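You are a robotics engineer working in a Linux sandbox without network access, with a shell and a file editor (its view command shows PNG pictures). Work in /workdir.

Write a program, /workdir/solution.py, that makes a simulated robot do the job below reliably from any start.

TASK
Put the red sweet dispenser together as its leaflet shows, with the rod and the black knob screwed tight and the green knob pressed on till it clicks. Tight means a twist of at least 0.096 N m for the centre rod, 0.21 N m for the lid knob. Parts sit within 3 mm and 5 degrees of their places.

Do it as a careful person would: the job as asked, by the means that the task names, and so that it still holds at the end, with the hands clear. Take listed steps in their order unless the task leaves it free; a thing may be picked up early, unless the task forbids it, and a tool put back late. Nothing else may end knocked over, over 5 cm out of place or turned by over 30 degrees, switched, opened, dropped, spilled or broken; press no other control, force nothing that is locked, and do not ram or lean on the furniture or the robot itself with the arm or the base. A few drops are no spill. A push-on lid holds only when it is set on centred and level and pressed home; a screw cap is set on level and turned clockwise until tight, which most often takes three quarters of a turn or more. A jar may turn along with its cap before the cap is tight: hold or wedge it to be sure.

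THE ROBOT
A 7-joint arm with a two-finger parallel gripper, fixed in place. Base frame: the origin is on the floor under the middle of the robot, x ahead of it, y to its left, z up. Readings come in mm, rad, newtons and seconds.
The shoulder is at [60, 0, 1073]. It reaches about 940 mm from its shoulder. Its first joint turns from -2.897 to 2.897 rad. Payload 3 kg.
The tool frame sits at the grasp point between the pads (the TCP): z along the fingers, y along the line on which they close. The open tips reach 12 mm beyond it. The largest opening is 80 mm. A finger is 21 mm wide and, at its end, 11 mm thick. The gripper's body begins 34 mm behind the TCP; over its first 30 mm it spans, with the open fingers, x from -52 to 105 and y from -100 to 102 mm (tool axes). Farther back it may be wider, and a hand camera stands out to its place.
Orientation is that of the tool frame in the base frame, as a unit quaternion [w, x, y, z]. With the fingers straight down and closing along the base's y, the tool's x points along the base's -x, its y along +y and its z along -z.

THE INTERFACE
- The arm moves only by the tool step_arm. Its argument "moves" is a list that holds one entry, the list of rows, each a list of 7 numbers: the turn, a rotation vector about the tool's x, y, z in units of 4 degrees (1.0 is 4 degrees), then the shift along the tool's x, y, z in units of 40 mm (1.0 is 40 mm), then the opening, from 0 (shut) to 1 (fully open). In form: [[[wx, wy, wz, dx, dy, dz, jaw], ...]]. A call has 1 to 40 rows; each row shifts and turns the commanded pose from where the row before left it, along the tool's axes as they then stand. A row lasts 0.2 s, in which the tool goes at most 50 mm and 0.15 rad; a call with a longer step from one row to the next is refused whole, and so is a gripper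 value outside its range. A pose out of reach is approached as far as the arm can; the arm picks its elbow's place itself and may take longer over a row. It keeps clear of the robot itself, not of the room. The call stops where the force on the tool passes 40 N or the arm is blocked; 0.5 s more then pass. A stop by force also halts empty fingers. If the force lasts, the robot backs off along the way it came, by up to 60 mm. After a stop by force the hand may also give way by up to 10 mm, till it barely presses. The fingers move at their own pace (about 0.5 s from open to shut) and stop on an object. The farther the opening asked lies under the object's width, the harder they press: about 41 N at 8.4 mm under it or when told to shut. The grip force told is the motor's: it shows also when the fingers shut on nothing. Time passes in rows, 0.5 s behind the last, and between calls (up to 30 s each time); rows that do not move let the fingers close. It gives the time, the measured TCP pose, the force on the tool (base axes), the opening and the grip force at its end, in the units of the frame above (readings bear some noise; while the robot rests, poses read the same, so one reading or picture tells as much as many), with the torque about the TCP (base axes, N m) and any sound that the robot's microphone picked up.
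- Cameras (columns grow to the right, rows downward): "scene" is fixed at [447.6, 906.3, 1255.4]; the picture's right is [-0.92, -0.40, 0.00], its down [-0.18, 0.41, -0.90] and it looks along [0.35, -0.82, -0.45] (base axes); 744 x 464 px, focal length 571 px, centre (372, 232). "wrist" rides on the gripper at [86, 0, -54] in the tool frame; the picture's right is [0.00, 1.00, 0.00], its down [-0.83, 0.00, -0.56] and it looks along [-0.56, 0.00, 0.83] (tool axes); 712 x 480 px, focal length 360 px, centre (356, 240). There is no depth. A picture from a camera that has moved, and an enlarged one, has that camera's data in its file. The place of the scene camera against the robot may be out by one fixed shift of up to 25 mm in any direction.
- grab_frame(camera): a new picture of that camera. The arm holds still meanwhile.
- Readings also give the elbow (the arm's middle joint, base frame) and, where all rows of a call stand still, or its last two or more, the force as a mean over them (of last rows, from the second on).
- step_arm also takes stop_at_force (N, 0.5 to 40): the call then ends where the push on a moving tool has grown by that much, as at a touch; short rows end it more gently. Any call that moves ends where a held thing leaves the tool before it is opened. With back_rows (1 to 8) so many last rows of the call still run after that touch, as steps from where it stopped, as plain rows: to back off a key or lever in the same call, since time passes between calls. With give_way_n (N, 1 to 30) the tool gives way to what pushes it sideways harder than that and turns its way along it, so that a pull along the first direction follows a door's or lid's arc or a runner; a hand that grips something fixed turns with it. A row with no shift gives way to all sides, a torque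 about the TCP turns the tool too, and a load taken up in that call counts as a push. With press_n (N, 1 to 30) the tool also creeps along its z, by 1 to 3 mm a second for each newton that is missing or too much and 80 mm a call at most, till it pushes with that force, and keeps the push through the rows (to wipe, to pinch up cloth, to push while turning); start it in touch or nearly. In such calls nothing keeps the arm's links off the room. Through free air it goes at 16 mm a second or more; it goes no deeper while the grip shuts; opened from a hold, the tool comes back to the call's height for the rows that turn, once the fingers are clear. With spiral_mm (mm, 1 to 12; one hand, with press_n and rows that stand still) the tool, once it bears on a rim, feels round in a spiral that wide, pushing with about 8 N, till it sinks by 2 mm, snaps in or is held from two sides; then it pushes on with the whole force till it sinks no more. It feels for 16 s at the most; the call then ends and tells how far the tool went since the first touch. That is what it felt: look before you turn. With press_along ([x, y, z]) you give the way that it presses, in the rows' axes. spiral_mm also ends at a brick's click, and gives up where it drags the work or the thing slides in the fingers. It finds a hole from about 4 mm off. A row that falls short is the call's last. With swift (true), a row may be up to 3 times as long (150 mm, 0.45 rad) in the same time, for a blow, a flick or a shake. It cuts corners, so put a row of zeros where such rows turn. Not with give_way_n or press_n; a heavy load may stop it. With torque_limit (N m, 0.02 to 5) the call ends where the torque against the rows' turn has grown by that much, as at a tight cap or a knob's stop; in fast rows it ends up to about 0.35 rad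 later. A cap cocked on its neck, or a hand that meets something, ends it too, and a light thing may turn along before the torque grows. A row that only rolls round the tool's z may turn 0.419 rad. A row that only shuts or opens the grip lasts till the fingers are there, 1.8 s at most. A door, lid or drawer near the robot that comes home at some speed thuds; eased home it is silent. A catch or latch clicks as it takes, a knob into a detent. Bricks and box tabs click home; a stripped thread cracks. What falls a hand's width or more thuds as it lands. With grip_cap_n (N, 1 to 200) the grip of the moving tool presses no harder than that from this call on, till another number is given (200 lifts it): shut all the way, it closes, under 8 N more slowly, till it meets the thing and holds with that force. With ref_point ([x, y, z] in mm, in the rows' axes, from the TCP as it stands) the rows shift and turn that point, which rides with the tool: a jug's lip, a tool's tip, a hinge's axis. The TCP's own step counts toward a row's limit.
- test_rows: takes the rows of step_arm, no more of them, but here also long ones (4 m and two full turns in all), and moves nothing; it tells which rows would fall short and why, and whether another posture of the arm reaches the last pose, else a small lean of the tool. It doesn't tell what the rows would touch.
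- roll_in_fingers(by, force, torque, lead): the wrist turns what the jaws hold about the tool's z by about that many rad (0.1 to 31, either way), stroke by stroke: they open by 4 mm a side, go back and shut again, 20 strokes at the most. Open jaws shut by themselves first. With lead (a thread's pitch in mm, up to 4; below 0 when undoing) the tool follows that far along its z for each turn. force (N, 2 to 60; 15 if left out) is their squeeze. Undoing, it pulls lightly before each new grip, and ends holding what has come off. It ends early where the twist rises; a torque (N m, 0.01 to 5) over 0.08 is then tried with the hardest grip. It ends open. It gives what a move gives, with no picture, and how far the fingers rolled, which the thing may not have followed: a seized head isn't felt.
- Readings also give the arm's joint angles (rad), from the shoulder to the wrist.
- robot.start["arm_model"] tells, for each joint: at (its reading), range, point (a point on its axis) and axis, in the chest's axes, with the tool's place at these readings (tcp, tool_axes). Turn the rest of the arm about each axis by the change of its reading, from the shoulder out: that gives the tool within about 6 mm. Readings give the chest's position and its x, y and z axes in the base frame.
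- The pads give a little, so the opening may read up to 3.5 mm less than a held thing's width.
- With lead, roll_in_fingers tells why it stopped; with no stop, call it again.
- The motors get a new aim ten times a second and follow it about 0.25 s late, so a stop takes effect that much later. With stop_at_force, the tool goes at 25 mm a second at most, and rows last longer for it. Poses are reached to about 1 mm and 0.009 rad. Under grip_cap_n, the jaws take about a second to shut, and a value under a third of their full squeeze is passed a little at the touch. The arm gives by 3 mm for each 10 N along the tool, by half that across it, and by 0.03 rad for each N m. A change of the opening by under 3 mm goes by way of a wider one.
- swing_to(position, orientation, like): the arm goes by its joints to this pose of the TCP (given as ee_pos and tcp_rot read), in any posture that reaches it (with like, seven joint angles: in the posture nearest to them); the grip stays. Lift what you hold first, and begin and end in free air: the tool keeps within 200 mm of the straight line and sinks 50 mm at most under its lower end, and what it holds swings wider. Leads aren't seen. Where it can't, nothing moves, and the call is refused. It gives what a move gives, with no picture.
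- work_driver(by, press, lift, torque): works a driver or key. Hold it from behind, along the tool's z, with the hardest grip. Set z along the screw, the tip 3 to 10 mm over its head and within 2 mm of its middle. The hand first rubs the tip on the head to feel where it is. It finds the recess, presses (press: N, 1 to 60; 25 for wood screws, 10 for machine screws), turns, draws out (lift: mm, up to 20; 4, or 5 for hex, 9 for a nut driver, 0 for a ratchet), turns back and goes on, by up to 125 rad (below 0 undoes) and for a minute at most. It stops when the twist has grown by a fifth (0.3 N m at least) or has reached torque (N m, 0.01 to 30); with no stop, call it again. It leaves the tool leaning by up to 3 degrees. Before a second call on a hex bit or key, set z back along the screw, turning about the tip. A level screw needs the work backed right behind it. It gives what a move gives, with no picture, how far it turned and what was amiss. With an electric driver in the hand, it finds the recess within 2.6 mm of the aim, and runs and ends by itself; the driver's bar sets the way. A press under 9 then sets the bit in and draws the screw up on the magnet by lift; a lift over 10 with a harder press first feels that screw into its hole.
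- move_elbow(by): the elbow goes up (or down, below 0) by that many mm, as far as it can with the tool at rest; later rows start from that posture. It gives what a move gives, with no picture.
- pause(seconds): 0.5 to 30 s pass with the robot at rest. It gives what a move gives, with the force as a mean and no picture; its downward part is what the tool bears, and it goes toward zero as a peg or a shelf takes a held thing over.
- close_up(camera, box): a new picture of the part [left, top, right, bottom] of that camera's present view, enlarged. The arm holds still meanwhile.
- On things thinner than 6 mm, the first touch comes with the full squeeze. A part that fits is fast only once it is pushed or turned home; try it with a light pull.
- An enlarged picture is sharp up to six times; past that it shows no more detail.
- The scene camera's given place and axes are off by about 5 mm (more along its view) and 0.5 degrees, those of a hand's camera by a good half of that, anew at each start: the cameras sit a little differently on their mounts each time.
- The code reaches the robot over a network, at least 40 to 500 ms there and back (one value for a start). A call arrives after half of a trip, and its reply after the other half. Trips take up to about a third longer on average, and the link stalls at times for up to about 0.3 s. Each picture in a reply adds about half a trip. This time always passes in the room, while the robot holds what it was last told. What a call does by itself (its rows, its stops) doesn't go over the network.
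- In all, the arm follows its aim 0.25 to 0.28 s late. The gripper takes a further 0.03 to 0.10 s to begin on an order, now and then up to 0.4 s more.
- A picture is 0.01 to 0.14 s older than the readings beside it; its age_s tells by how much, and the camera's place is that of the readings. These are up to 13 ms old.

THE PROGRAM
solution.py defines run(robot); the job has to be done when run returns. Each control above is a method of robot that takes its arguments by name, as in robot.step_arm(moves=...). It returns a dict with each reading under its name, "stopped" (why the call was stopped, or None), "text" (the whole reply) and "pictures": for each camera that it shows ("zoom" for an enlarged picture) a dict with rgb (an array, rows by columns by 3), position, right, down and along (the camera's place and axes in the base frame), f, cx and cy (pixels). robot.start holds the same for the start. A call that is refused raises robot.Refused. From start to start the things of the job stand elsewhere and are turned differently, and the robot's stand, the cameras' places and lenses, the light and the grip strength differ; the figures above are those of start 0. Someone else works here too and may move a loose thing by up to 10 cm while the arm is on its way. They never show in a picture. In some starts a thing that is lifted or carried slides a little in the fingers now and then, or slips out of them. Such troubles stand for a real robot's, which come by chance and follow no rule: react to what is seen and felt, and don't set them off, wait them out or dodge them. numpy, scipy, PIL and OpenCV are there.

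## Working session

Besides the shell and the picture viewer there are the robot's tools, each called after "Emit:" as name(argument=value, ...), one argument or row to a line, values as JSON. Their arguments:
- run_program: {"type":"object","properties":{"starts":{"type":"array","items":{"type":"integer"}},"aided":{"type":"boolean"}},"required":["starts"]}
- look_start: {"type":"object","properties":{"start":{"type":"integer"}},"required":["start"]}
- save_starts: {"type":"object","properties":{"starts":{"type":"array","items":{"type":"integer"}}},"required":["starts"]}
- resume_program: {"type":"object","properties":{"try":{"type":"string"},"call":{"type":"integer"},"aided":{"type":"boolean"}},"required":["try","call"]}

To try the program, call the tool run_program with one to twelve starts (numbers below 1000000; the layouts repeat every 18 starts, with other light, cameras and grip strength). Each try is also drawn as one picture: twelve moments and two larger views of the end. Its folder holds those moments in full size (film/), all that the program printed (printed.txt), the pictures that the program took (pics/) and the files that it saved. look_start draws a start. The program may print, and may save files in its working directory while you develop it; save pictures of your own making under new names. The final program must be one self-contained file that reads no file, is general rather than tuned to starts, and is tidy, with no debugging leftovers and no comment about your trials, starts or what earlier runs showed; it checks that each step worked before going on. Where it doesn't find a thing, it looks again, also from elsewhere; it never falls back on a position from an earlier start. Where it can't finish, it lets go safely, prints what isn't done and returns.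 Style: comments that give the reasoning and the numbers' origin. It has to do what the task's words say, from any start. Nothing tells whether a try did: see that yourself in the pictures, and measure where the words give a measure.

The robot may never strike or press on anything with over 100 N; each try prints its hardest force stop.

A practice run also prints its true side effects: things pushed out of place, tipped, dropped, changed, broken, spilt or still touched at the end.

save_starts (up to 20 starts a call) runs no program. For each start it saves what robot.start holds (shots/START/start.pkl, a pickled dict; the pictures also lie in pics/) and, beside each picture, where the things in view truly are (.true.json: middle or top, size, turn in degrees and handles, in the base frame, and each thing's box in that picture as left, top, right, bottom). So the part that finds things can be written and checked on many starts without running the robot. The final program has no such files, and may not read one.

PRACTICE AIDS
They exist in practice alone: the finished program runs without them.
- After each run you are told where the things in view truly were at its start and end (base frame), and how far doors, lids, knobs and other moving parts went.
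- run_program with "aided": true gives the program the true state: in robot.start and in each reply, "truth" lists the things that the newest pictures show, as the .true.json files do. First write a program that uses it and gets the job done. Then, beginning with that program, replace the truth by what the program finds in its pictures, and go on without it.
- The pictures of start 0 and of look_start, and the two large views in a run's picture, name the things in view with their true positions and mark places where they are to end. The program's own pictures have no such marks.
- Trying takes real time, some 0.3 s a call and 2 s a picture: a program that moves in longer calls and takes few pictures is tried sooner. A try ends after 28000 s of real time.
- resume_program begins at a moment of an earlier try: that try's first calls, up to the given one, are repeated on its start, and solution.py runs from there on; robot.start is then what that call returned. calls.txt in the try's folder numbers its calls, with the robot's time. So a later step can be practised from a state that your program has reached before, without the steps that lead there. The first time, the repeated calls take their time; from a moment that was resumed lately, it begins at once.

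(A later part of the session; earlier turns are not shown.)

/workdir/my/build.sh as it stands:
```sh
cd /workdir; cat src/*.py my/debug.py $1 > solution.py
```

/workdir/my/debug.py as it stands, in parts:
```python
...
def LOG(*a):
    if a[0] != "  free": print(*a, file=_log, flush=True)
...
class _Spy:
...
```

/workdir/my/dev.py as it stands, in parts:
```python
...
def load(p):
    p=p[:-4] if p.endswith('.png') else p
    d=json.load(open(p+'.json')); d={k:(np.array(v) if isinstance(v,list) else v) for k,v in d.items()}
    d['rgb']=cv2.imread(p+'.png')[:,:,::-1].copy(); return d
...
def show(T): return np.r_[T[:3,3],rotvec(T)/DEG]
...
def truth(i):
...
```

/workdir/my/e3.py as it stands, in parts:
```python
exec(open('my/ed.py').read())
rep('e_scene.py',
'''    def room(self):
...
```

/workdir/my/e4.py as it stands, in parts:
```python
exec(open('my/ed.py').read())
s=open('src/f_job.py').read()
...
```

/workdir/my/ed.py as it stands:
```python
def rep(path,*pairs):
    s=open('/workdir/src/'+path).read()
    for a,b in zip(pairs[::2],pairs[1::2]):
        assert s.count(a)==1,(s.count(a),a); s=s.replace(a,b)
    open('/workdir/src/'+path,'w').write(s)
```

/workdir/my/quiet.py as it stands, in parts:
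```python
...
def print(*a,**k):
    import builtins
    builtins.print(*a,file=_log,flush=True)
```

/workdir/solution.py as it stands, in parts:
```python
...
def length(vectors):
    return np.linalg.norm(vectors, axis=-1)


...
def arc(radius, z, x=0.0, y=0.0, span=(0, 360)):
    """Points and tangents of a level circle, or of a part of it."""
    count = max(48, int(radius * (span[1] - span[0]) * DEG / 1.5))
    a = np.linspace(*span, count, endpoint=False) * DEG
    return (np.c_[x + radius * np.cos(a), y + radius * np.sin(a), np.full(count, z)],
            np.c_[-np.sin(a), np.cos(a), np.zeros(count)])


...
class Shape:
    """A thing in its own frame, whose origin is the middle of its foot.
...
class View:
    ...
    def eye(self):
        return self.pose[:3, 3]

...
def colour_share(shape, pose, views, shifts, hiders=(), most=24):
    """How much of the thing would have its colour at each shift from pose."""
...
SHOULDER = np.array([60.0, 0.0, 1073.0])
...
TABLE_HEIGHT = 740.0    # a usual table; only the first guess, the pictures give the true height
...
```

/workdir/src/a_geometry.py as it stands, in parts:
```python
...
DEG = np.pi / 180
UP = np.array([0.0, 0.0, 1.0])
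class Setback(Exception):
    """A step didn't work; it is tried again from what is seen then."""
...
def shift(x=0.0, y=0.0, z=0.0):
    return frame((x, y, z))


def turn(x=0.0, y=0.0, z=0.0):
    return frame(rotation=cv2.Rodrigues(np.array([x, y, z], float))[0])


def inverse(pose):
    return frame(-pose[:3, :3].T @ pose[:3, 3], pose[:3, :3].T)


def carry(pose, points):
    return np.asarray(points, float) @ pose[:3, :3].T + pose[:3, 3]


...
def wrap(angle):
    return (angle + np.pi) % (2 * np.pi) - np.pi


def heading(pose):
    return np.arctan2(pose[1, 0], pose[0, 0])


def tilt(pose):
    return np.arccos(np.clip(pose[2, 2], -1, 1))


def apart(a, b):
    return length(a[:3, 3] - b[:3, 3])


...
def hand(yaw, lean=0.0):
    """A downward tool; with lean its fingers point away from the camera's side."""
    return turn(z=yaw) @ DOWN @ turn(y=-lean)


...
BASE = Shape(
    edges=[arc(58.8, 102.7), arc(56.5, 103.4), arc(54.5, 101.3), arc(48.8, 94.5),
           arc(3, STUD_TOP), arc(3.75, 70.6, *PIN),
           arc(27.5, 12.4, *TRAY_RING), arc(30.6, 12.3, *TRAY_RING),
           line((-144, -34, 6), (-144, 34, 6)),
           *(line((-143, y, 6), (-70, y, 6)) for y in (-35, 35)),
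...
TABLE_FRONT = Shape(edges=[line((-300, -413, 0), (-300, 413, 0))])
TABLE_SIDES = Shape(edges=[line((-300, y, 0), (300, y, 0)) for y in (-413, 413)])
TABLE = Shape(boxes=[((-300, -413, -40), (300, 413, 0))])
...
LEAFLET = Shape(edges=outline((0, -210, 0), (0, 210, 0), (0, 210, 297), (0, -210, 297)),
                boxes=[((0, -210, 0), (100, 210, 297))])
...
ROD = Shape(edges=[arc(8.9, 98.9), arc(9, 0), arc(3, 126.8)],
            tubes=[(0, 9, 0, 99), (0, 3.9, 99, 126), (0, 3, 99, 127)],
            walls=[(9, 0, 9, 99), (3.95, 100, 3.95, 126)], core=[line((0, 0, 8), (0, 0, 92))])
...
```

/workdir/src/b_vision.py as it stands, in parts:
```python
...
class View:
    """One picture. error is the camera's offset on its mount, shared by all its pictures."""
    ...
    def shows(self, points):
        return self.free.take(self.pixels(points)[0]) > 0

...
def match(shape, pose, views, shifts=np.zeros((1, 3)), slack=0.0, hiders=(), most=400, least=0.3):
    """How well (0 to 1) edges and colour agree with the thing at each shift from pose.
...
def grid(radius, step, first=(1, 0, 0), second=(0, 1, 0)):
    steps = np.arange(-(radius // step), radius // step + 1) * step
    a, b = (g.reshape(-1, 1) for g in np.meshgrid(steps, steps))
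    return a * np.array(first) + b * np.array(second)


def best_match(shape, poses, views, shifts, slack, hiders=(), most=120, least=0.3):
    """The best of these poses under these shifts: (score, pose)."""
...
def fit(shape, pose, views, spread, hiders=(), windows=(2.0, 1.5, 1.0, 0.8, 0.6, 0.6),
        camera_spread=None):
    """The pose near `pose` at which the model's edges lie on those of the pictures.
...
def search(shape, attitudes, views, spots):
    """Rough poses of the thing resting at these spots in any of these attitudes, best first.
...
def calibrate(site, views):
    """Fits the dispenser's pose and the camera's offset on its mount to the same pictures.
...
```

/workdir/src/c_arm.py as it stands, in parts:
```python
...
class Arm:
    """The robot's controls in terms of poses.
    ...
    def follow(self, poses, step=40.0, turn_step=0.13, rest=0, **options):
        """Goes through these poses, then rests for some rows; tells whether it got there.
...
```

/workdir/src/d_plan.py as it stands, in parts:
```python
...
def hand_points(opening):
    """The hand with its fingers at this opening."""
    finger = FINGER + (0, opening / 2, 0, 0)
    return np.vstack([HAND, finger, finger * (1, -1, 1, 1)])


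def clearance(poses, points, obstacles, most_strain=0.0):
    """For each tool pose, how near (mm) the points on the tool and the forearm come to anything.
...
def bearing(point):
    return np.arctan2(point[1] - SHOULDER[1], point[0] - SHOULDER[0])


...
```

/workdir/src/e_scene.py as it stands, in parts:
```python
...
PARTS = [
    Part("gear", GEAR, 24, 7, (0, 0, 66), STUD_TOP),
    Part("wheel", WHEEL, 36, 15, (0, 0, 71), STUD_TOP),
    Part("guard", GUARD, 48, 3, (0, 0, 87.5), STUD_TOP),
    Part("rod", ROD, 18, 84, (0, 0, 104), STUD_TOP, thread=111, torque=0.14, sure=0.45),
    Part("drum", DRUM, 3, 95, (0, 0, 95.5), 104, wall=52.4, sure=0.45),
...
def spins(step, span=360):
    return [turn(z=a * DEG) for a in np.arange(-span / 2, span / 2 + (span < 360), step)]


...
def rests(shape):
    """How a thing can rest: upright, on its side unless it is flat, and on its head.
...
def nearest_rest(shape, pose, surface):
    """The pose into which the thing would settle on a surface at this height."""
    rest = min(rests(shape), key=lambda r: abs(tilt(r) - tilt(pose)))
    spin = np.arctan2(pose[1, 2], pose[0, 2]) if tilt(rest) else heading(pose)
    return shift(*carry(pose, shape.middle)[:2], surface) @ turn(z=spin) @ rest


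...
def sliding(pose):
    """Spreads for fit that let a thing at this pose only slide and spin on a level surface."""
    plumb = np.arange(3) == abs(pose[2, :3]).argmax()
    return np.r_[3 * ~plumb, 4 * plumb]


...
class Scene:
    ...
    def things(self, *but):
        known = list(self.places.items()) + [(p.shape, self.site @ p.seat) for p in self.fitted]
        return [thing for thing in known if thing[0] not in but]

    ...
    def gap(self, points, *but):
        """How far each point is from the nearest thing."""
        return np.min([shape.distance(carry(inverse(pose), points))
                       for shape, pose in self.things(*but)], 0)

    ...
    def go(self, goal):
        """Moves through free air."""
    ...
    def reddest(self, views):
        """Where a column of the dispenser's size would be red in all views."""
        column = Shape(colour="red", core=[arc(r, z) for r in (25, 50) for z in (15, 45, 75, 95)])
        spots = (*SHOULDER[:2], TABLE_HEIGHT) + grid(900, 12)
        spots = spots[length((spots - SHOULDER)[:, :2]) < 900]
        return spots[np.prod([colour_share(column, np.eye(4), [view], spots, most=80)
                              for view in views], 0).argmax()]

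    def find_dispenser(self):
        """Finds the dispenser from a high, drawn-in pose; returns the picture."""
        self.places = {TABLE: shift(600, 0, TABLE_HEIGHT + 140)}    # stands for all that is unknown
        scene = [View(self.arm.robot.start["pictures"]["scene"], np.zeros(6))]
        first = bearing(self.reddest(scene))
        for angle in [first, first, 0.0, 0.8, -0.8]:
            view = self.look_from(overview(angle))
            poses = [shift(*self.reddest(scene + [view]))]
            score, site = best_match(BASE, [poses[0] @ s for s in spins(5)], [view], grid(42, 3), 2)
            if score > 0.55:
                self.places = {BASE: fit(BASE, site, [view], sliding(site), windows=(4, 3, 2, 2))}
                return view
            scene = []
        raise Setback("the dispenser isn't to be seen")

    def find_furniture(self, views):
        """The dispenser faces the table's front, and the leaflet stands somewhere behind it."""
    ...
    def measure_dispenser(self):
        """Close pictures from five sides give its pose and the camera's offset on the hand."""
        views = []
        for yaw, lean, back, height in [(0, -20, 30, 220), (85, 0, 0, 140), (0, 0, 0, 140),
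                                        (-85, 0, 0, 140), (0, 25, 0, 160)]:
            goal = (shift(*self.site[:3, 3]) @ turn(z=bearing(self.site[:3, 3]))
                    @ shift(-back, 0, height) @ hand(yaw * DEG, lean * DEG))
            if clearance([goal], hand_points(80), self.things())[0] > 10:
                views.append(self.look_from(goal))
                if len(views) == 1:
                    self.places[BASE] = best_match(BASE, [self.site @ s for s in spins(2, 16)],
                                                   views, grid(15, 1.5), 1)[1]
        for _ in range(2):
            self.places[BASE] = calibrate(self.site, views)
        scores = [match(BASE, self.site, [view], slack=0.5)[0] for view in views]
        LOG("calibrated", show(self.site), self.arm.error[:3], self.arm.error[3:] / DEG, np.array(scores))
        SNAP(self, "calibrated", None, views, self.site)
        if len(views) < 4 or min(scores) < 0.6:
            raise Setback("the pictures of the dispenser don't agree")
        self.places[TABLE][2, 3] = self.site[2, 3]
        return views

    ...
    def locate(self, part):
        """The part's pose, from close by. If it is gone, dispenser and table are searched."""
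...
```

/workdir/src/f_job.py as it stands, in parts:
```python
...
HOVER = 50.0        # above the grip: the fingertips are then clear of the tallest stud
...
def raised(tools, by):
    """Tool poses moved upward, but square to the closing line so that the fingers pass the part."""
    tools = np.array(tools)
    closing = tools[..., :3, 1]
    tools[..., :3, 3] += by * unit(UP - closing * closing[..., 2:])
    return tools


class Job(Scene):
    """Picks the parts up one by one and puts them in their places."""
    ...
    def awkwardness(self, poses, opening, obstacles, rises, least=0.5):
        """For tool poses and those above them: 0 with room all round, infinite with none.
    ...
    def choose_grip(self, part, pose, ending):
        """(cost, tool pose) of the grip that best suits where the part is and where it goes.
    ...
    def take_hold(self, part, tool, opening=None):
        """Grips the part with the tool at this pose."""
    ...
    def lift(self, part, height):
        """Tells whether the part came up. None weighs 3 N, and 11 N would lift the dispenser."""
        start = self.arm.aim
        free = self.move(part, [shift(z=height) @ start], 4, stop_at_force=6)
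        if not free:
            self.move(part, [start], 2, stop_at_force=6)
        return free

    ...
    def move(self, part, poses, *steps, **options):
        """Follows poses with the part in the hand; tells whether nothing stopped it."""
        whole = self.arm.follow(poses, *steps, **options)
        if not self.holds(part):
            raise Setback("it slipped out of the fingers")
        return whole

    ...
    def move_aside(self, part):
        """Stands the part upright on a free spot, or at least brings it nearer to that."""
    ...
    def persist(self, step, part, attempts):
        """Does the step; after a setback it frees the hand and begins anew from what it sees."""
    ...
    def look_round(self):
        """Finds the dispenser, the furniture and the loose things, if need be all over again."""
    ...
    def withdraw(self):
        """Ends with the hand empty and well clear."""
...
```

View /workdir/my/t1.png

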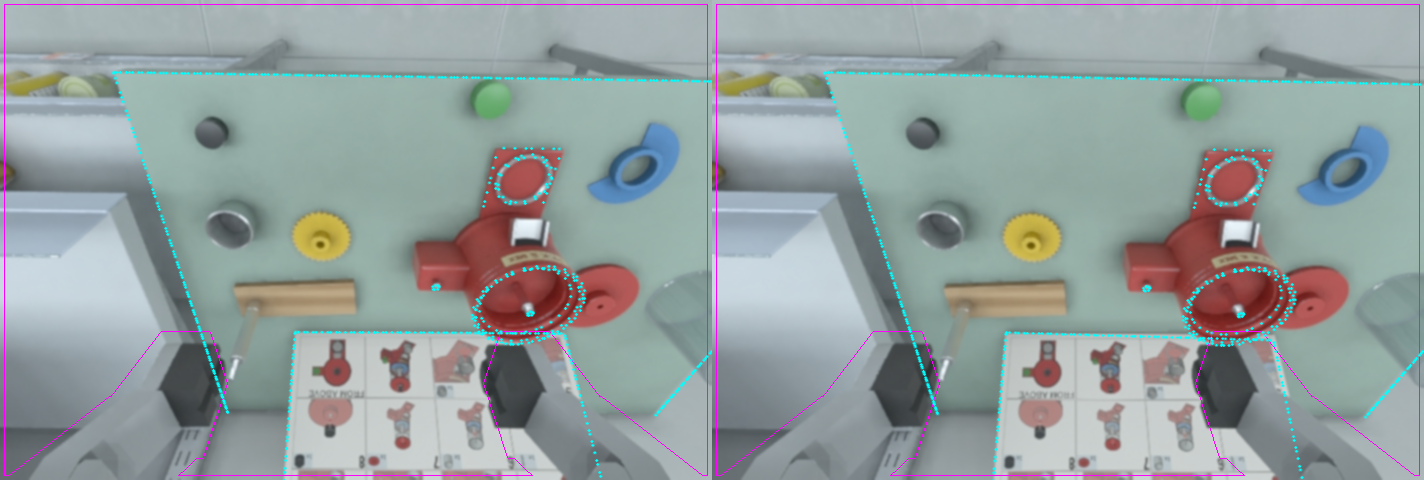

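```bash
cd /workdir; export OMP_NUM_THREADS=1 OPENBLAS_NUM_THREADS=1; cat > my/t77.py <<'E'
exec(open('my/dev.py').read())
class A: pass
d='runs/050_start138/pics/'; rng=np.random.default_rng(0)
for k in range(8):
    a=A(); J=Job(a); p=load(d+'011_wrist.png'); p['position']=p['position']+rng.normal(size=3)*.05*(k>0)
    view=View(p,np.zeros(6),80-rng.uniform(0,.6)); r=J.reddest([view])
    score, site = best_match(BASE, [shift(*r) @ s for s in spins(5)], [view], grid(42, 3), 2)
    J.places={BASE: fit(BASE, site, [view], sliding(site), windows=(4, 3, 2, 2))}; J.find_furniture([view])
    cl=[clearance([shift(*J.site[:3, 3]) @ turn(z=bearing(J.site[:3, 3]))@ shift(-back, 0, height) @ hand(yaw * DEG, lean * DEG)], hand_points(80), J.things())[0] for yaw, lean, back, height in [(0, -20, 30, 220), (85, 0, 0, 140), (0, 0, 0, 140),(-85, 0, 0, 140), (0, 25, 0, 160)]]
    print(r,round(score,2),show(J.site)[[0,1,5]],[k in J.places and show(inverse(J.site)@J.places[k])[[0,1,5]] for k in (TABLE,LEAFLET)],np.array(cl))
ys=np.arange(-300,301,6); t=J.site@shift(87,0); s=match(TABLE_SIDES,t,[view],ys[:,None]*t[:3,1],4,(),120); print([(y,round(v,2)) for y,v in zip(ys,s) if v>.35])
for x in range(-150,151,6):
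    s=max(match(TABLE_FRONT,J.site@sp,[view],np.array([x*J.site[:3,0]]),4,(),120)[0] for sp in spins(1,40))
    if s>.5: print(x,round(s,2),end='; ')
E
python3 my/t77.py; cat runs/050_start138/pics/011_wrist.json
```

```text
[348. 600. 740.] 0.86 [341.81 557.54  44.7 ] [array([ 87.26, -12.97,   0.2 ]), array([153.05, -67.02,  -0.45])] [103.07  26.17  26.17  26.17  42.76]
[348. 600. 740.] 0.86 [341.31 557.65  44.81] [array([ 87.51, -13.57,   0.09]), array([153.24, -67.73,  -0.53])] [103.07  26.17  26.17  26.17  42.76]
[348. 600. 740.] 0.86 [341.77 557.46  44.7 ] [array([ 87.27, -12.95,   0.19]), array([153.06, -67.  ,  -0.47])] [103.07  26.17  26.17  26.17  42.76]
[348. 576. 740.] 0.86 [341.03 555.44  45.67] [array([ 88.97, -13.42,  -0.78]), array([153.82, -68.6 ,  -1.42])] [103.07  26.17  26.17  26.17  42.76]
[348. 600. 740.] 0.86 [341.77 557.54  44.71] [array([ 87.25, -13.  ,   0.19]), array([153.07, -67.06,  -0.44])] [103.07  26.17  26.17  26.17  42.76]
[348. 600. 740.] 0.86 [341.8  557.58  44.71] [array([ 87.27, -12.93,   0.19]), array([153.07, -67.  ,  -0.47])] [103.07  26.17  26.17  26.17  42.76]
[348. 600. 740.] 0.86 [341.85 557.52  44.7 ] [array([ 87.27, -12.93,   0.2 ]), array([153.07, -66.99,  -0.47])] [103.07  26.17  26.17  26.17  42.76]
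[348. 600. 740.] 0.86 [341.79 557.51  44.71] [array([ 87.27, -12.91,   0.19]), array([153.06, -66.99,  -0.46])] [103.07  26.17  26.17  26.17  42.76]
[(-78, 0.36), (-54, 0.38), (-48, 0.4), (-42, 0.41), (-18, 0.78), (-12, 0.87), (-6, 0.47)]
18 0.51; 60 0.55; 66 0.72; 72 0.91; 78 0.86; 84 0.98; 90 0.98; 96 0.59; {"position": [278.5, 225.3, 1123.4], "right": [-0.716, 0.6982, 0.0015], "down": [0.5771, 0.5905, 0.5641], "along": [0.393, 0.4047, -0.8257], "f": 360.1, "cx": 356.0, "cy": 240.0, "age_s": 0.046}
```

```bash
cd /workdir; export OMP_NUM_THREADS=1 OPENBLAS_NUM_THREADS=1; cat > my/t78.py <<'E'
exec(open('my/dev.py').read())
class A: pass
d='runs/050_start138/pics/'; rng=np.random.default_rng(0)
view=View(load(d+'011_wrist.png'),np.zeros(6),79.9)
column = Shape(colour="red", core=[arc(r, z) for r in (25, 50) for z in (15, 45, 75, 95)])
spots = (*SHOULDER[:2], TABLE_HEIGHT) + grid(900, 12); spots = spots[length((spots - SHOULDER)[:, :2]) < 900]
s=colour_share(column, np.eye(4), [view], spots, most=80)
for k in np.argsort(-s)[:14]:
    J=Job(A()); r=spots[k]
    score, site = best_match(BASE, [shift(*r) @ s for s in spins(5)], [view], grid(42, 3), 2)
    print(r,round(s[k],3),round(score,2),show(site)[[0,1,5]])
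E
python3 my/t78.py; diff runs/050_start138/solution.py solution.py && echo same; sed -n 1245,1275p solution.py
```

```text
[348. 600. 740.] 0.943 0.86 [342. 558.  45.]
[360. 624. 740.] 0.935 0.67 [399. 651. -90.]
[348. 576. 740.] 0.935 0.87 [342.  556.5  45. ]
[348. 588. 740.] 0.918 0.87 [342.  556.5  45. ]
[348. 564. 740.] 0.909 0.87 [342.  556.5  45. ]
[336. 576. 740.] 0.897 0.87 [342.  556.5  45. ]
[360. 612. 740.] 0.896 0.67 [399. 648. -95.]
[336. 600. 740.] 0.889 0.85 [340.5 558.   45. ]
[372. 636. 740.] 0.889 0.67 [399. 648. -95.]
[360. 600. 740.] 0.886 0.86 [342. 558.  45.]
[348. 624. 740.] 0.881 0.55 [ 390.  642. -110.]
[348. 552. 740.] 0.873 0.91 [340.5 555.   45. ]
[336. 612. 740.] 0.871 0.58 [295.5 589.5  75. ]
[348. 636. 740.] 0.871 0.54 [ 390.   640.5 -110. ]
same
                                     np.arange(ahead, ahead + 51, 3)[:, None] * self.site[:3, 0], 4)
            if score > 0.7:
                table = fit(TABLE_FRONT, pose, views, np.array([6, 0, 0, 0, 0, 2]),
                            windows=(6, 4, 3))
                break
        table = best_match(TABLE_SIDES, [table], views,
                           np.arange(-300, 301, 6)[:, None] * table[:3, 1], 4)[1]
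        table = fit(TABLE_SIDES, table, views, np.array([0, 6, 0, 0, 0, 0]), windows=(5, 4, 3))
        self.places[TABLE] = self.places[SHELVING] = table
        cards = [table @ shift(100, 0, 5) @ s @ turn(y=LEAFLET_LEAN) for s in spins(2, 40)]
        score, card = best_match(LEAFLET, cards, views, grid(200, 6), 4)
        if score > 0.6:
            self.places[LEAFLET] = fit(LEAFLET, card, views, FREE / 2, windows=(6, 4, 3))

    def measure_dispenser(self):
        """Close pictures from five sides give its pose and the camera's offset on the hand."""
        views = []
        for yaw, lean, back, height in [(0, -20, 30, 220), (85, 0, 0, 140), (0, 0, 0, 140),
                                        (-85, 0, 0, 140), (0, 25, 0, 160)]:
            goal = (shift(*self.site[:3, 3]) @ turn(z=bearing(self.site[:3, 3]))
                    @ shift(-back, 0, height) @ hand(yaw * DEG, lean * DEG))
            if clearance([goal], hand_points(80), self.things())[0] > 10:
                views.append(self.look_from(goal))
                if len(views) == 1:
                    self.places[BASE] = best_match(BASE, [self.site @ s for s in spins(2, 16)],
                                                   views, grid(15, 1.5), 1)[1]
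        for _ in range(2):
            self.places[BASE] = calibrate(self.site, views)
        scores = [match(BASE, self.site, [view], slack=0.5)[0] for view in views]
        LOG("calibrated", show(self.site), self.arm.error[:3], self.arm.error[3:] / DEG, np.array(scores))
        SNAP(self, "calibrated", None, views, self.site)
```

```bash
cd /workdir; export OMP_NUM_THREADS=1 OPENBLAS_NUM_THREADS=1; cat > my/t79.py <<'E'
exec(open('my/dev.py').read())
class A: pass
import re
J=Job(A()); column = Shape(colour="red", core=[arc(r, z) for r in (25, 50) for z in (15, 45, 75, 95)])
allspots = (*SHOULDER[:2], TABLE_HEIGHT) + grid(900, 12); allspots = allspots[length((allspots - SHOULDER)[:, :2]) < 900]
def new(views):
    spots=allspots[np.all([v.shows(allspots+50*UP) for v in views],0)]
    return spots[np.prod([colour_share(column, np.eye(4), [view], spots, most=80) for view in views], 0).argmax()]
SITE=[truth(i)['site'] for i in range(18)]
if sys.argv[1]=='scene':
    seen={}
    for f in glob.glob('shots/*/pics/000_scene.png')+glob.glob('runs/*/pics/000_scene.png'):
        seen[int(re.search(r'(?:shots/|start)(\d+)/',f).group(1))]=f
    E=[]
    for n,f in sorted(seen.items()):
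        v=View(load(f),np.zeros(6)); t=SITE[n%18][:3,3]; o,w=J.reddest([v]),new([v])
        e=[length(o-t),length(w-t),(bearing(o)-bearing(t))/DEG,(bearing(w)-bearing(t))/DEG]; E.append(e)
        if max(map(abs,e[2:]))>12: print(n,n%18,np.array(e))
    print(len(E),np.percentile(np.abs(E),[50,90,100],axis=0))
else:
    seen={}
    for d in sorted(glob.glob('runs/*')):
        if int(d[5:8])>=17 and os.path.exists(d+'/pics/000_scene.png') and os.path.exists(d+'/calls.txt') and open(d+'/calls.txt').readline().startswith('1 '): seen[int(d.split('start')[1])]=d
    R=[]
    for n,d in sorted(seen.items()):
        F=sorted(glob.glob(d+'/pics/*wrist.png'))[1:]
        if not F: continue
        f=F[3] if n==138 else F[0]
        v=View(load(f),np.zeros(6),80); sc=View(load(d+'/pics/000_scene.png'),np.zeros(6)); t=SITE[n%18]; row=[]
        for views in ([sc,v],[v]):
            r=new(views); row.append(length(r-t[:3,3]))
        s,site=best_match(BASE,[shift(*r)@s for s in spins(5)],[v],grid(105,3),2)
        row+=[s,apart(site,t),abs(wrap(heading(site)-heading(t)))/DEG]
        # best false match: away from the truth
        g=grid(200,4); g=g[length(g)>45]
        row.append(best_match(BASE,[shift(*t[:3,3])@s for s in spins(8)],[v],g,2)[0]); R.append(row)
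        if row[0]>40 or row[1]>60 or s<.78 or row[3]>12 or row[4]>6 or row[5]>.68: print(n,n%18,np.array(row),flush=True)
    print(len(R)); print(np.percentile(R,[0,10,50,90,100],axis=0))
E
(python3 -u my/t79.py scene > my/o1.txt 2>&1 &); timeout 560 python3 -u my/t79.py wrist > my/o2.txt 2>&1; cat my/o1.txt my/o2.txt
```

```text
14 14 [803.18 110.83 -92.13  -5.  ]
45 9 [794.59  35.11 -86.71  -2.64]
63 9 [964.79   9.62 -82.85  -0.98]
95 5 [691.96  22.65 -84.92   0.47]
136 10 [841.35  35.11 -79.17  -2.3 ]
138 12 [594.13  31.96 -71.6    0.43]
217 1 [639.4   74.3  -77.5   -5.43]
224 8 [753.    10.66 -87.43  -0.55]
240 6 [793.69  11.16 -88.82  -1.03]
156 [[ 47.26  45.96   3.04   2.87]
 [105.96  87.04   6.66   5.74]
 [964.79 141.83  92.13  10.92]]
45 9 [ 677.96  974.64    0.19 1075.22  170.      0.  ]
63 9 [ 880.69  971.22    0.13 1075.88  170.      0.  ]
77 5 [43.54 11.64  0.89  2.09  0.    0.47]
79 7 [48.13 12.48  0.93  4.12  0.    0.47]
95 5 [ 992.21 1061.19    0.14 1112.4   105.      0.  ]
136 10 [ 769.91  987.35    0.15 1110.07  175.      0.  ]
138 12 [31.96 43.54  0.86  3.1   0.    0.71]
79
[[   1.61    1.61    0.13    0.51    0.      0.  ]
 [   5.99    5.88    0.89    1.09    0.      0.46]
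 [  12.48   11.64    0.92    3.42    0.      0.53]
 [  32.67   21.61    0.94    6.75    0.      0.61]
 [ 992.21 1061.19    0.95 1112.4   175.      0.71]]
```

```bash
cd /workdir; export OMP_NUM_THREADS=1 OPENBLAS_NUM_THREADS=1; cat my/ed.py; python3 - <<'E'
exec(open('my/ed.py').read())
rep('e_scene.py','''        """Where a column of the dispenser's size would be red in all views."""''','''        """Where a column of the dispenser's size would be shown, and red, in all views."""''',
'''        return spots[np.prod([colour_share(column, np.eye(4), [view], spots, most=80)
                              for view in views], 0).argmax()]''',
'''        return spots[np.prod([colour_share(column, np.eye(4), [view], spots, most=80)
                              * view.shows(spots + 50 * UP) for view in views], 0).argmax()]''',
'''            poses = [shift(*self.reddest(scene + [view]))]
            score, site = best_match(BASE, [poses[0] @ s for s in spins(5)], [view], grid(42, 3), 2)
            if score > 0.55:''',
'''            red = shift(*self.reddest(scene + [view]))
            # The lid may widen the red patch by its own 118 mm. It also has the dispenser's
            # radius, and so matches by up to 0.7; the dispenser itself does by about 0.9.
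            score, site = best_match(BASE, [red @ s for s in spins(5)], [view], grid(117, 3), 2)
            if score > 0.75:''',
'''        for _ in range(2):
            self.places[BASE] = calibrate(self.site, views)''',
'''        if len(views) < 4:
            raise Setback("there is no room round the dispenser")
        for _ in range(2):
            self.places[BASE] = calibrate(self.site, views)''',
'''        if len(views) < 4 or min(scores) < 0.6:''','''        if min(scores) < 0.6:''')
E
grep -h "^calibrated" runs/*/log.txt | sed 's/.*\[//; s/\]//' | python3 -c "
import sys,numpy as np
L=[list(map(float,l.split())) for l in sys.stdin]; print(len(L),np.bincount([len(l) for l in L]),np.percentile([min(l) for l in L],[0,5,50]))"; grep -v "^  likeliest\|^  hole" runs/050_start136/log.txt | sed -n 14,40p | cut -c1-180
```

```text
def rep(path,*pairs):
    s=open('/workdir/src/'+path).read()
    for a,b in zip(pairs[::2],pairs[1::2]):
        assert s.count(a)==1,(s.count(a),a); s=s.replace(a,b)
    open('/workdir/src/'+path,'w').write(s)
110 [  0   0   0   0   0 110] [0.74 0.77 0.89]
  in hand [0.94 0.95 0.95] [-0.  0. -0.  0.  0.  0.] true[-0.  -1.1  0.1] 
  in hand [0.83 0.82 0.83 0.82 0.82 0.82] [-0.  0. -0.  0.  0.  0.] true[-0.2 -1.   0.5] 
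  in hand [0.94 0.96 0.96 0.96 0.96 0.96] [-0.  0. -0.  0.  0.  0.] true[ 0.8 -0.3 -0. ] 
  set down [-152.75   81.2    -0.26    0.01   -0.06   59.8 ] [ 0.3  0.1 -0.2]
  joints differ [ 1.17 -0.02 -0.    2.58  0.    0.58 -0.  ] [1.073, -0.021, 0.099, 2.583, 0.01, 0.576, -0.014]
  joints differ [ 1.12  0.03 -0.    2.52  0.    0.59 -1.28] [1.012, 0.031, 0.099, 2.515, -0.007, 0.597, -1.274]
  joints differ [ 1.23  0.03 -0.    2.52  0.    0.59  1.28] [1.073, 0.031, 0.155, 2.517, -0.009, 0.597, 1.283]
inspect black knob 0.92 0.92 [-153.41   80.53    0.  ] 0 true[-0.4 -0.2 -0.3]
STAGE put [ 0.22 -0.92  0.  ] 1.2074182697257333e-06
last look 0.88 [ 0.43 -0.04  0.  ] true[-0.3 -0.6 -0.3]
  touched [0.74 1.4  0.49] [-0.6 -0.8  1.5]
keys ['stopped', 'text', 'time', 'ee_pos', 'tcp_rot', 'force', 'moment', 'grip_width', 'grip_force', 'joint angles', 'elbow', "joints allow a turn about the tool's z of", 'chest po
  dragged [77.99 47.29  1.07] [-0.2 -0.5  4.5] None
inspect black knob 0.89 0.91 [-69.95  59.47   0.  ] 0 true[-0.3 -0.4 -0.3]
STAGE in [77.72 45.92  0.  ] went [73.89 44.16  0.  ]
inspect black knob 0.89 0.89 [-70.05  59.72   0.  ] 0 true[-0.1 -0.5 -0.3]
STAGE at [[-70.0, 60.0, 0.0], [-70.0, 60.0, 18.0]]
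grip black knob best_parking 2.14 [ 61.8  544.03 759.38  93.2   40.     0.  ]
last look 0.88 [ 0.17 -0.21  0.  ] true[-0.2 -0.7 -0.3]
gripped 28.8 34.3 [ 0.13  0.16 -0.06] [ 0.68 -0.36 -0.38 -0.04  0.12  0.19]
  in hand [0.83 0.92 0.92] [-0.7 -0.2  0.   1.1 -0.2  0.9] true[-0.   0.6 -0. ] SLID
  in hand [0.92 0.95 0.95 0.95 0.94 0.94] [ 0.  0. -0.  0.  0.  0.] true[0.5 0.9 0.9] 
  in hand [0.91 0.95 0.9  0.95 0.89 0.9 ] [ 0.  0. -0.  0.  0.  0.] true[1.  0.2 0.7] tilt 2 
  set down [-104.14  297.62   -0.31   -0.13   -0.21  -15.06] [-0.4 -0.5  0.7]
inspect black knob 0.97 0.94 [-105.17  297.49    0.  ] 0 true[-0.  -0.7 -0.3]
STAGE done 263.1
drag rod 51.9 (array([ 63.03, 562.27, 773.88, 101.97,  40.  ,   0.  ]), array([-140.,   -0.,    0.]))
```

```bash
cd /workdir; export OMP_NUM_THREADS=1 OPENBLAS_NUM_THREADS=1; cat > my/x_fall.py <<'E'


def _practice(robot):
    J = Job(Arm(robot)); arm = J.arm; J.look_round(); P = {p.name: p for p in PARTS}
    for p in PARTS[:1]: J.persist(J.put_in, p, 10)
    rng = np.random.default_rng(int(abs(J.site[0, 3] * 100)))
    part = P["rod"]
    def up(part):
        pose = J.locate(part)
        if tilt(pose) > 0.1:
            LOG("STAGE at", carry(inverse(J.site) @ pose, [(0, 0, 0), 2 * ROD.middle]).round().tolist())
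            J.move_aside(part); raise Setback("was lying")
    def fall(part):
        pose = J.locate(part)
        cost, tool = J.choose_grip(part, pose, J.best_seating)
        if tool is None: J.move_aside(part); raise Setback("no grip")
        J.take_hold(part, tool); J.lift(part, 40)
        grip = inverse(J.load[1])
        for _ in range(200):    # stand it leaning, so that it topples alongside the dispenser
            s = rng.choice([-1, 1]); side = rng.random() < 0.7
            a = (0 if s > 0 else np.pi) + rng.normal() * 0.25
            mid = np.array([rng.uniform(-30, 15), -rng.uniform(130, 140) if side else rng.uniform(80, 90), 0])
            foot = mid - 62 * np.array([np.cos(a), np.sin(a), 0])
            stand = J.site @ shift(*foot + 4 * UP) @ turn(z=a) @ turn(y=0.25)
            tools = [stand @ sp @ grip for sp in spins(20)]
            cost = J.awkwardness(tools, 40, J.things(), (0, HOVER), 5)
            if np.isfinite(cost.min()) and J.gap(carry(stand, ROD.hull), TABLE).min() > 6: break
        else: raise Setback("no drop place")
        J.go(shift(z=30) @ tools[cost.argmin()]); J.move(part, [tools[cost.argmin()]], 4, stop_at_force=4)
        LOG("STAGE drop", mid, a); arm.grip(45); J.load = None
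        J.places[ROD] = nearest_rest(ROD, J.site @ shift(*mid) @ turn(z=a) @ rests(ROD)[1], J.site[2, 3])
        arm.follow([raised(arm.aim, HOVER)], 5, stop_at_force=8); J.missed = []
    try:
        for _ in range(2):
            J.persist(fall, part, 4); J.persist(up, part, 8); LOG("STAGE done", arm.reply["time"])
    except Setback as e: print("FAILED", e)
    J.withdraw()
def run(robot):
    _practice(_Spy(robot))
E
sh my/build.sh my/x_fall.py; python3 -c "import solution"; rm -f log.txt snaps.pkl
```

```text
(no output)
```

Emit:
run_program(
  starts=[136,138,145,142],
  aided=true,
)

```text
start 136: the program ran to its end; ended at 446 s after 197 calls; force stops 0; side effects: none; picture: runs/051_start136/film.png
truly, at the start (base frame, mm): drive gear middle [491.0, 299.0, 750.0], turned -52.0 degrees; portion wheel middle [233.0, 724.0, 753.0], turned 160.0 degrees; guard plate middle [252.0, 540.0, 747.0], turned 40.0 degrees; dispenser drum middle [345.0, 835.0, 795.0], turned -37.0 degrees; dispenser lid middle [357.0, 644.0, 752.0], turned -45.0 degrees; catch cup middle [538.0, 194.0, 757.0], turned 55.0 degrees; centre rod middle [666.0, 304.0, 816.0], turned -54.0 degrees; lid knob middle [626.0, 169.0, 750.0], turned -139.0 degrees; turning knob middle [479.0, 148.0, 752.0], turned 113.0 degrees; dispenser base middle [398.0, 442.0, 795.0], turned -45.0 degrees; peg board middle [633.0, 351.0, 754.0], turned -54.0 degrees
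truly, at the end (base frame, mm): drive gear middle [409.0, 486.0, 816.0], turned -47.0 degrees; portion wheel middle [233.0, 724.0, 753.0], turned 160.0 degrees; guard plate middle [252.0, 540.0, 747.0], turned 40.0 degrees; dispenser drum middle [345.0, 835.0, 795.0], turned -37.0 degrees; dispenser lid middle [357.0, 644.0, 752.0], turned -45.0 degrees; catch cup middle [538.0, 194.0, 757.0], turned 55.0 degrees; centre rod middle [424.0, 294.0, 804.0], turned -32.0 degrees; lid knob middle [626.0, 169.0, 750.0], turned -139.0 degrees; turning knob middle [479.0, 148.0, 752.0], turned 113.0 degrees; dispenser base middle [398.0, 442.0, 795.0], turned -45.0 degrees
Setback with the rod: it was hemmed in.
Setback with the rod: was lying.
Setback with the rod: it was hemmed in.
Setback with the rod: was lying.

start 138: the program ran to its end; ended at 779 s after 257 calls; force stops 0; side effects: none; picture: runs/051_start138/film.png
truly, at the start (base frame, mm): drive gear middle [488.0, 376.0, 750.0], turned 56.0 degrees; portion wheel middle [46.0, 669.0, 753.0], turned 125.0 degrees; guard plate middle [160.0, 568.0, 747.0], turned -163.0 degrees; dispenser drum middle [186.0, 822.0, 795.0], turned -56.0 degrees; dispenser lid middle [282.0, 719.0, 752.0], turned -44.0 degrees; catch cup middle [543.0, 283.0, 757.0], turned 149.0 degrees; centre rod middle [635.0, 385.0, 816.0], turned -41.0 degrees; lid knob middle [470.0, 202.0, 750.0], turned -96.0 degrees; turning knob middle [240.0, 377.0, 752.0], turned -117.0 degrees; dispenser base middle [327.0, 513.0, 795.0], turned -45.0 degrees
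truly, at the end (base frame, mm): drive gear middle [338.0, 555.0, 816.0], turned 51.0 degrees; portion wheel middle [46.0, 669.0, 753.0], turned 125.0 degrees; guard plate middle [160.0, 568.0, 747.0], turned -163.0 degrees; dispenser drum middle [186.0, 822.0, 795.0], turned -56.0 degrees; dispenser lid middle [280.0, 724.0, 752.0], turned -43.0 degrees; catch cup middle [543.0, 283.0, 757.0], turned 149.0 degrees; centre rod middle [371.0, 649.0, 749.0], turned 107.0 degrees; lid knob middle [470.0, 202.0, 750.0], turned -96.0 degrees; turning knob middle [240.0, 377.0, 752.0], turned -117.0 degrees; dispenser base middle [327.0, 511.0, 795.0], turned -44.0 degrees
Setback with the rod: it was hemmed in.
Setback with the rod: was lying.
Setback with the rod: it was hemmed in.
Setback with the rod: it isn't where it was.
Setback with the rod: it was hemmed in.
Setback with the rod: it was hemmed in.
Setback with the rod: no grip suits it.
Setback with the rod: no grip suits it.
Setback with the rod: no grip suits it.
Setback with the rod: no grip suits it.
FAILED 8 setbacks with the rod

start 145: the program ran to its end; ended at 680 s after 277 calls; force stops 0; side effects: none; picture: runs/051_start145/film.png
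truly, at the start (base frame, mm): drive gear middle [592.0, -215.0, 750.0], turned 85.0 degrees; portion wheel middle [565.0, 394.0, 753.0], turned -167.0 degrees; guard plate middle [489.0, 240.0, 747.0], turned 118.0 degrees; dispenser drum middle [834.0, 360.0, 795.0], turned -113.0 degrees; dispenser lid middle [653.0, 223.0, 752.0], turned -124.0 degrees; catch cup middle [474.0, -155.0, 757.0], turned 50.0 degrees; centre rod middle [712.0, -238.0, 816.0], turned -77.0 degrees; lid knob middle [706.0, -330.0, 750.0], turned 166.0 degrees; turning knob middle [646.0, -322.0, 752.0], turned -113.0 degrees; dispenser base middle [594.0, 31.0, 795.0], turned -90.0 degrees
truly, at the end (base frame, mm): drive gear middle [633.0, 55.0, 816.0], turned 129.0 degrees; portion wheel middle [565.0, 394.0, 753.0], turned -167.0 degrees; guard plate middle [489.0, 240.0, 747.0], turned 118.0 degrees; dispenser drum middle [834.0, 360.0, 795.0], turned -113.0 degrees; dispenser lid middle [653.0, 223.0, 752.0], turned -124.0 degrees; catch cup middle [419.0, -173.0, 757.0], turned 55.0 degrees; centre rod middle [569.0, -235.0, 804.0], turned -48.0 degrees; lid knob middle [706.0, -330.0, 750.0], turned 166.0 degrees; turning knob middle [646.0, -322.0, 752.0], turned -113.0 degrees; dispenser base middle [594.0, 31.0, 795.0], turned -90.0 degrees
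Setback with the gear: it isn't where it was.
Setback with the rod: it was hemmed in.
Setback with the rod: it was hemmed in.
Setback with the rod: was lying.
Setback with the rod: it was hemmed in.
Setback with the rod: it slipped out of the fingers.
Setback with the rod: it slipped out of the fingers.
Setback with the rod: was lying.

start 142: the program ran to its end; ended at 420 s after 189 calls; force stops 0; side effects: none; picture: runs/051_start142/film.png
truly, at the start (base frame, mm): drive gear middle [438.0, 429.0, 750.0], turned -28.0 degrees; portion wheel middle [-27.0, 757.0, 753.0], turned -70.0 degrees; guard plate middle [149.0, 630.0, 747.0], turned -159.0 degrees; dispenser drum middle [122.0, 817.0, 795.0], turned -34.0 degrees; dispenser lid middle [251.0, 750.0, 752.0], turned -45.0 degrees; catch cup middle [484.0, 336.0, 757.0], turned -28.0 degrees; centre rod middle [578.0, 459.0, 816.0], turned -45.0 degrees; lid knob middle [564.0, 412.0, 756.0], turned 58.0 degrees; turning knob middle [301.0, 329.0, 752.0], turned -63.0 degrees; dispenser base middle [292.0, 548.0, 795.0], turned -45.0 degrees
truly, at the end (base frame, mm): drive gear middle [302.0, 593.0, 816.0], turned -53.0 degrees; portion wheel middle [-27.0, 757.0, 753.0], turned -70.0 degrees; guard plate middle [149.0, 630.0, 747.0], turned -159.0 degrees; dispenser drum middle [122.0, 817.0, 795.0], turned -34.0 degrees; dispenser lid middle [251.0, 750.0, 752.0], turned -45.0 degrees; catch cup middle [484.0, 336.0, 757.0], turned -28.0 degrees; centre rod middle [318.0, 427.0, 804.0], turned 128.0 degrees; lid knob middle [565.0, 412.0, 756.0], turned 59.0 degrees; turning knob middle [301.0, 329.0, 752.0], turned -63.0 degrees; dispenser base middle [292.0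, 548.0, 795.0], turned -45.0 degrees
Setback with the rod: it was hemmed in.
Setback with the rod: was lying.
Setback with the rod: was lying.
```

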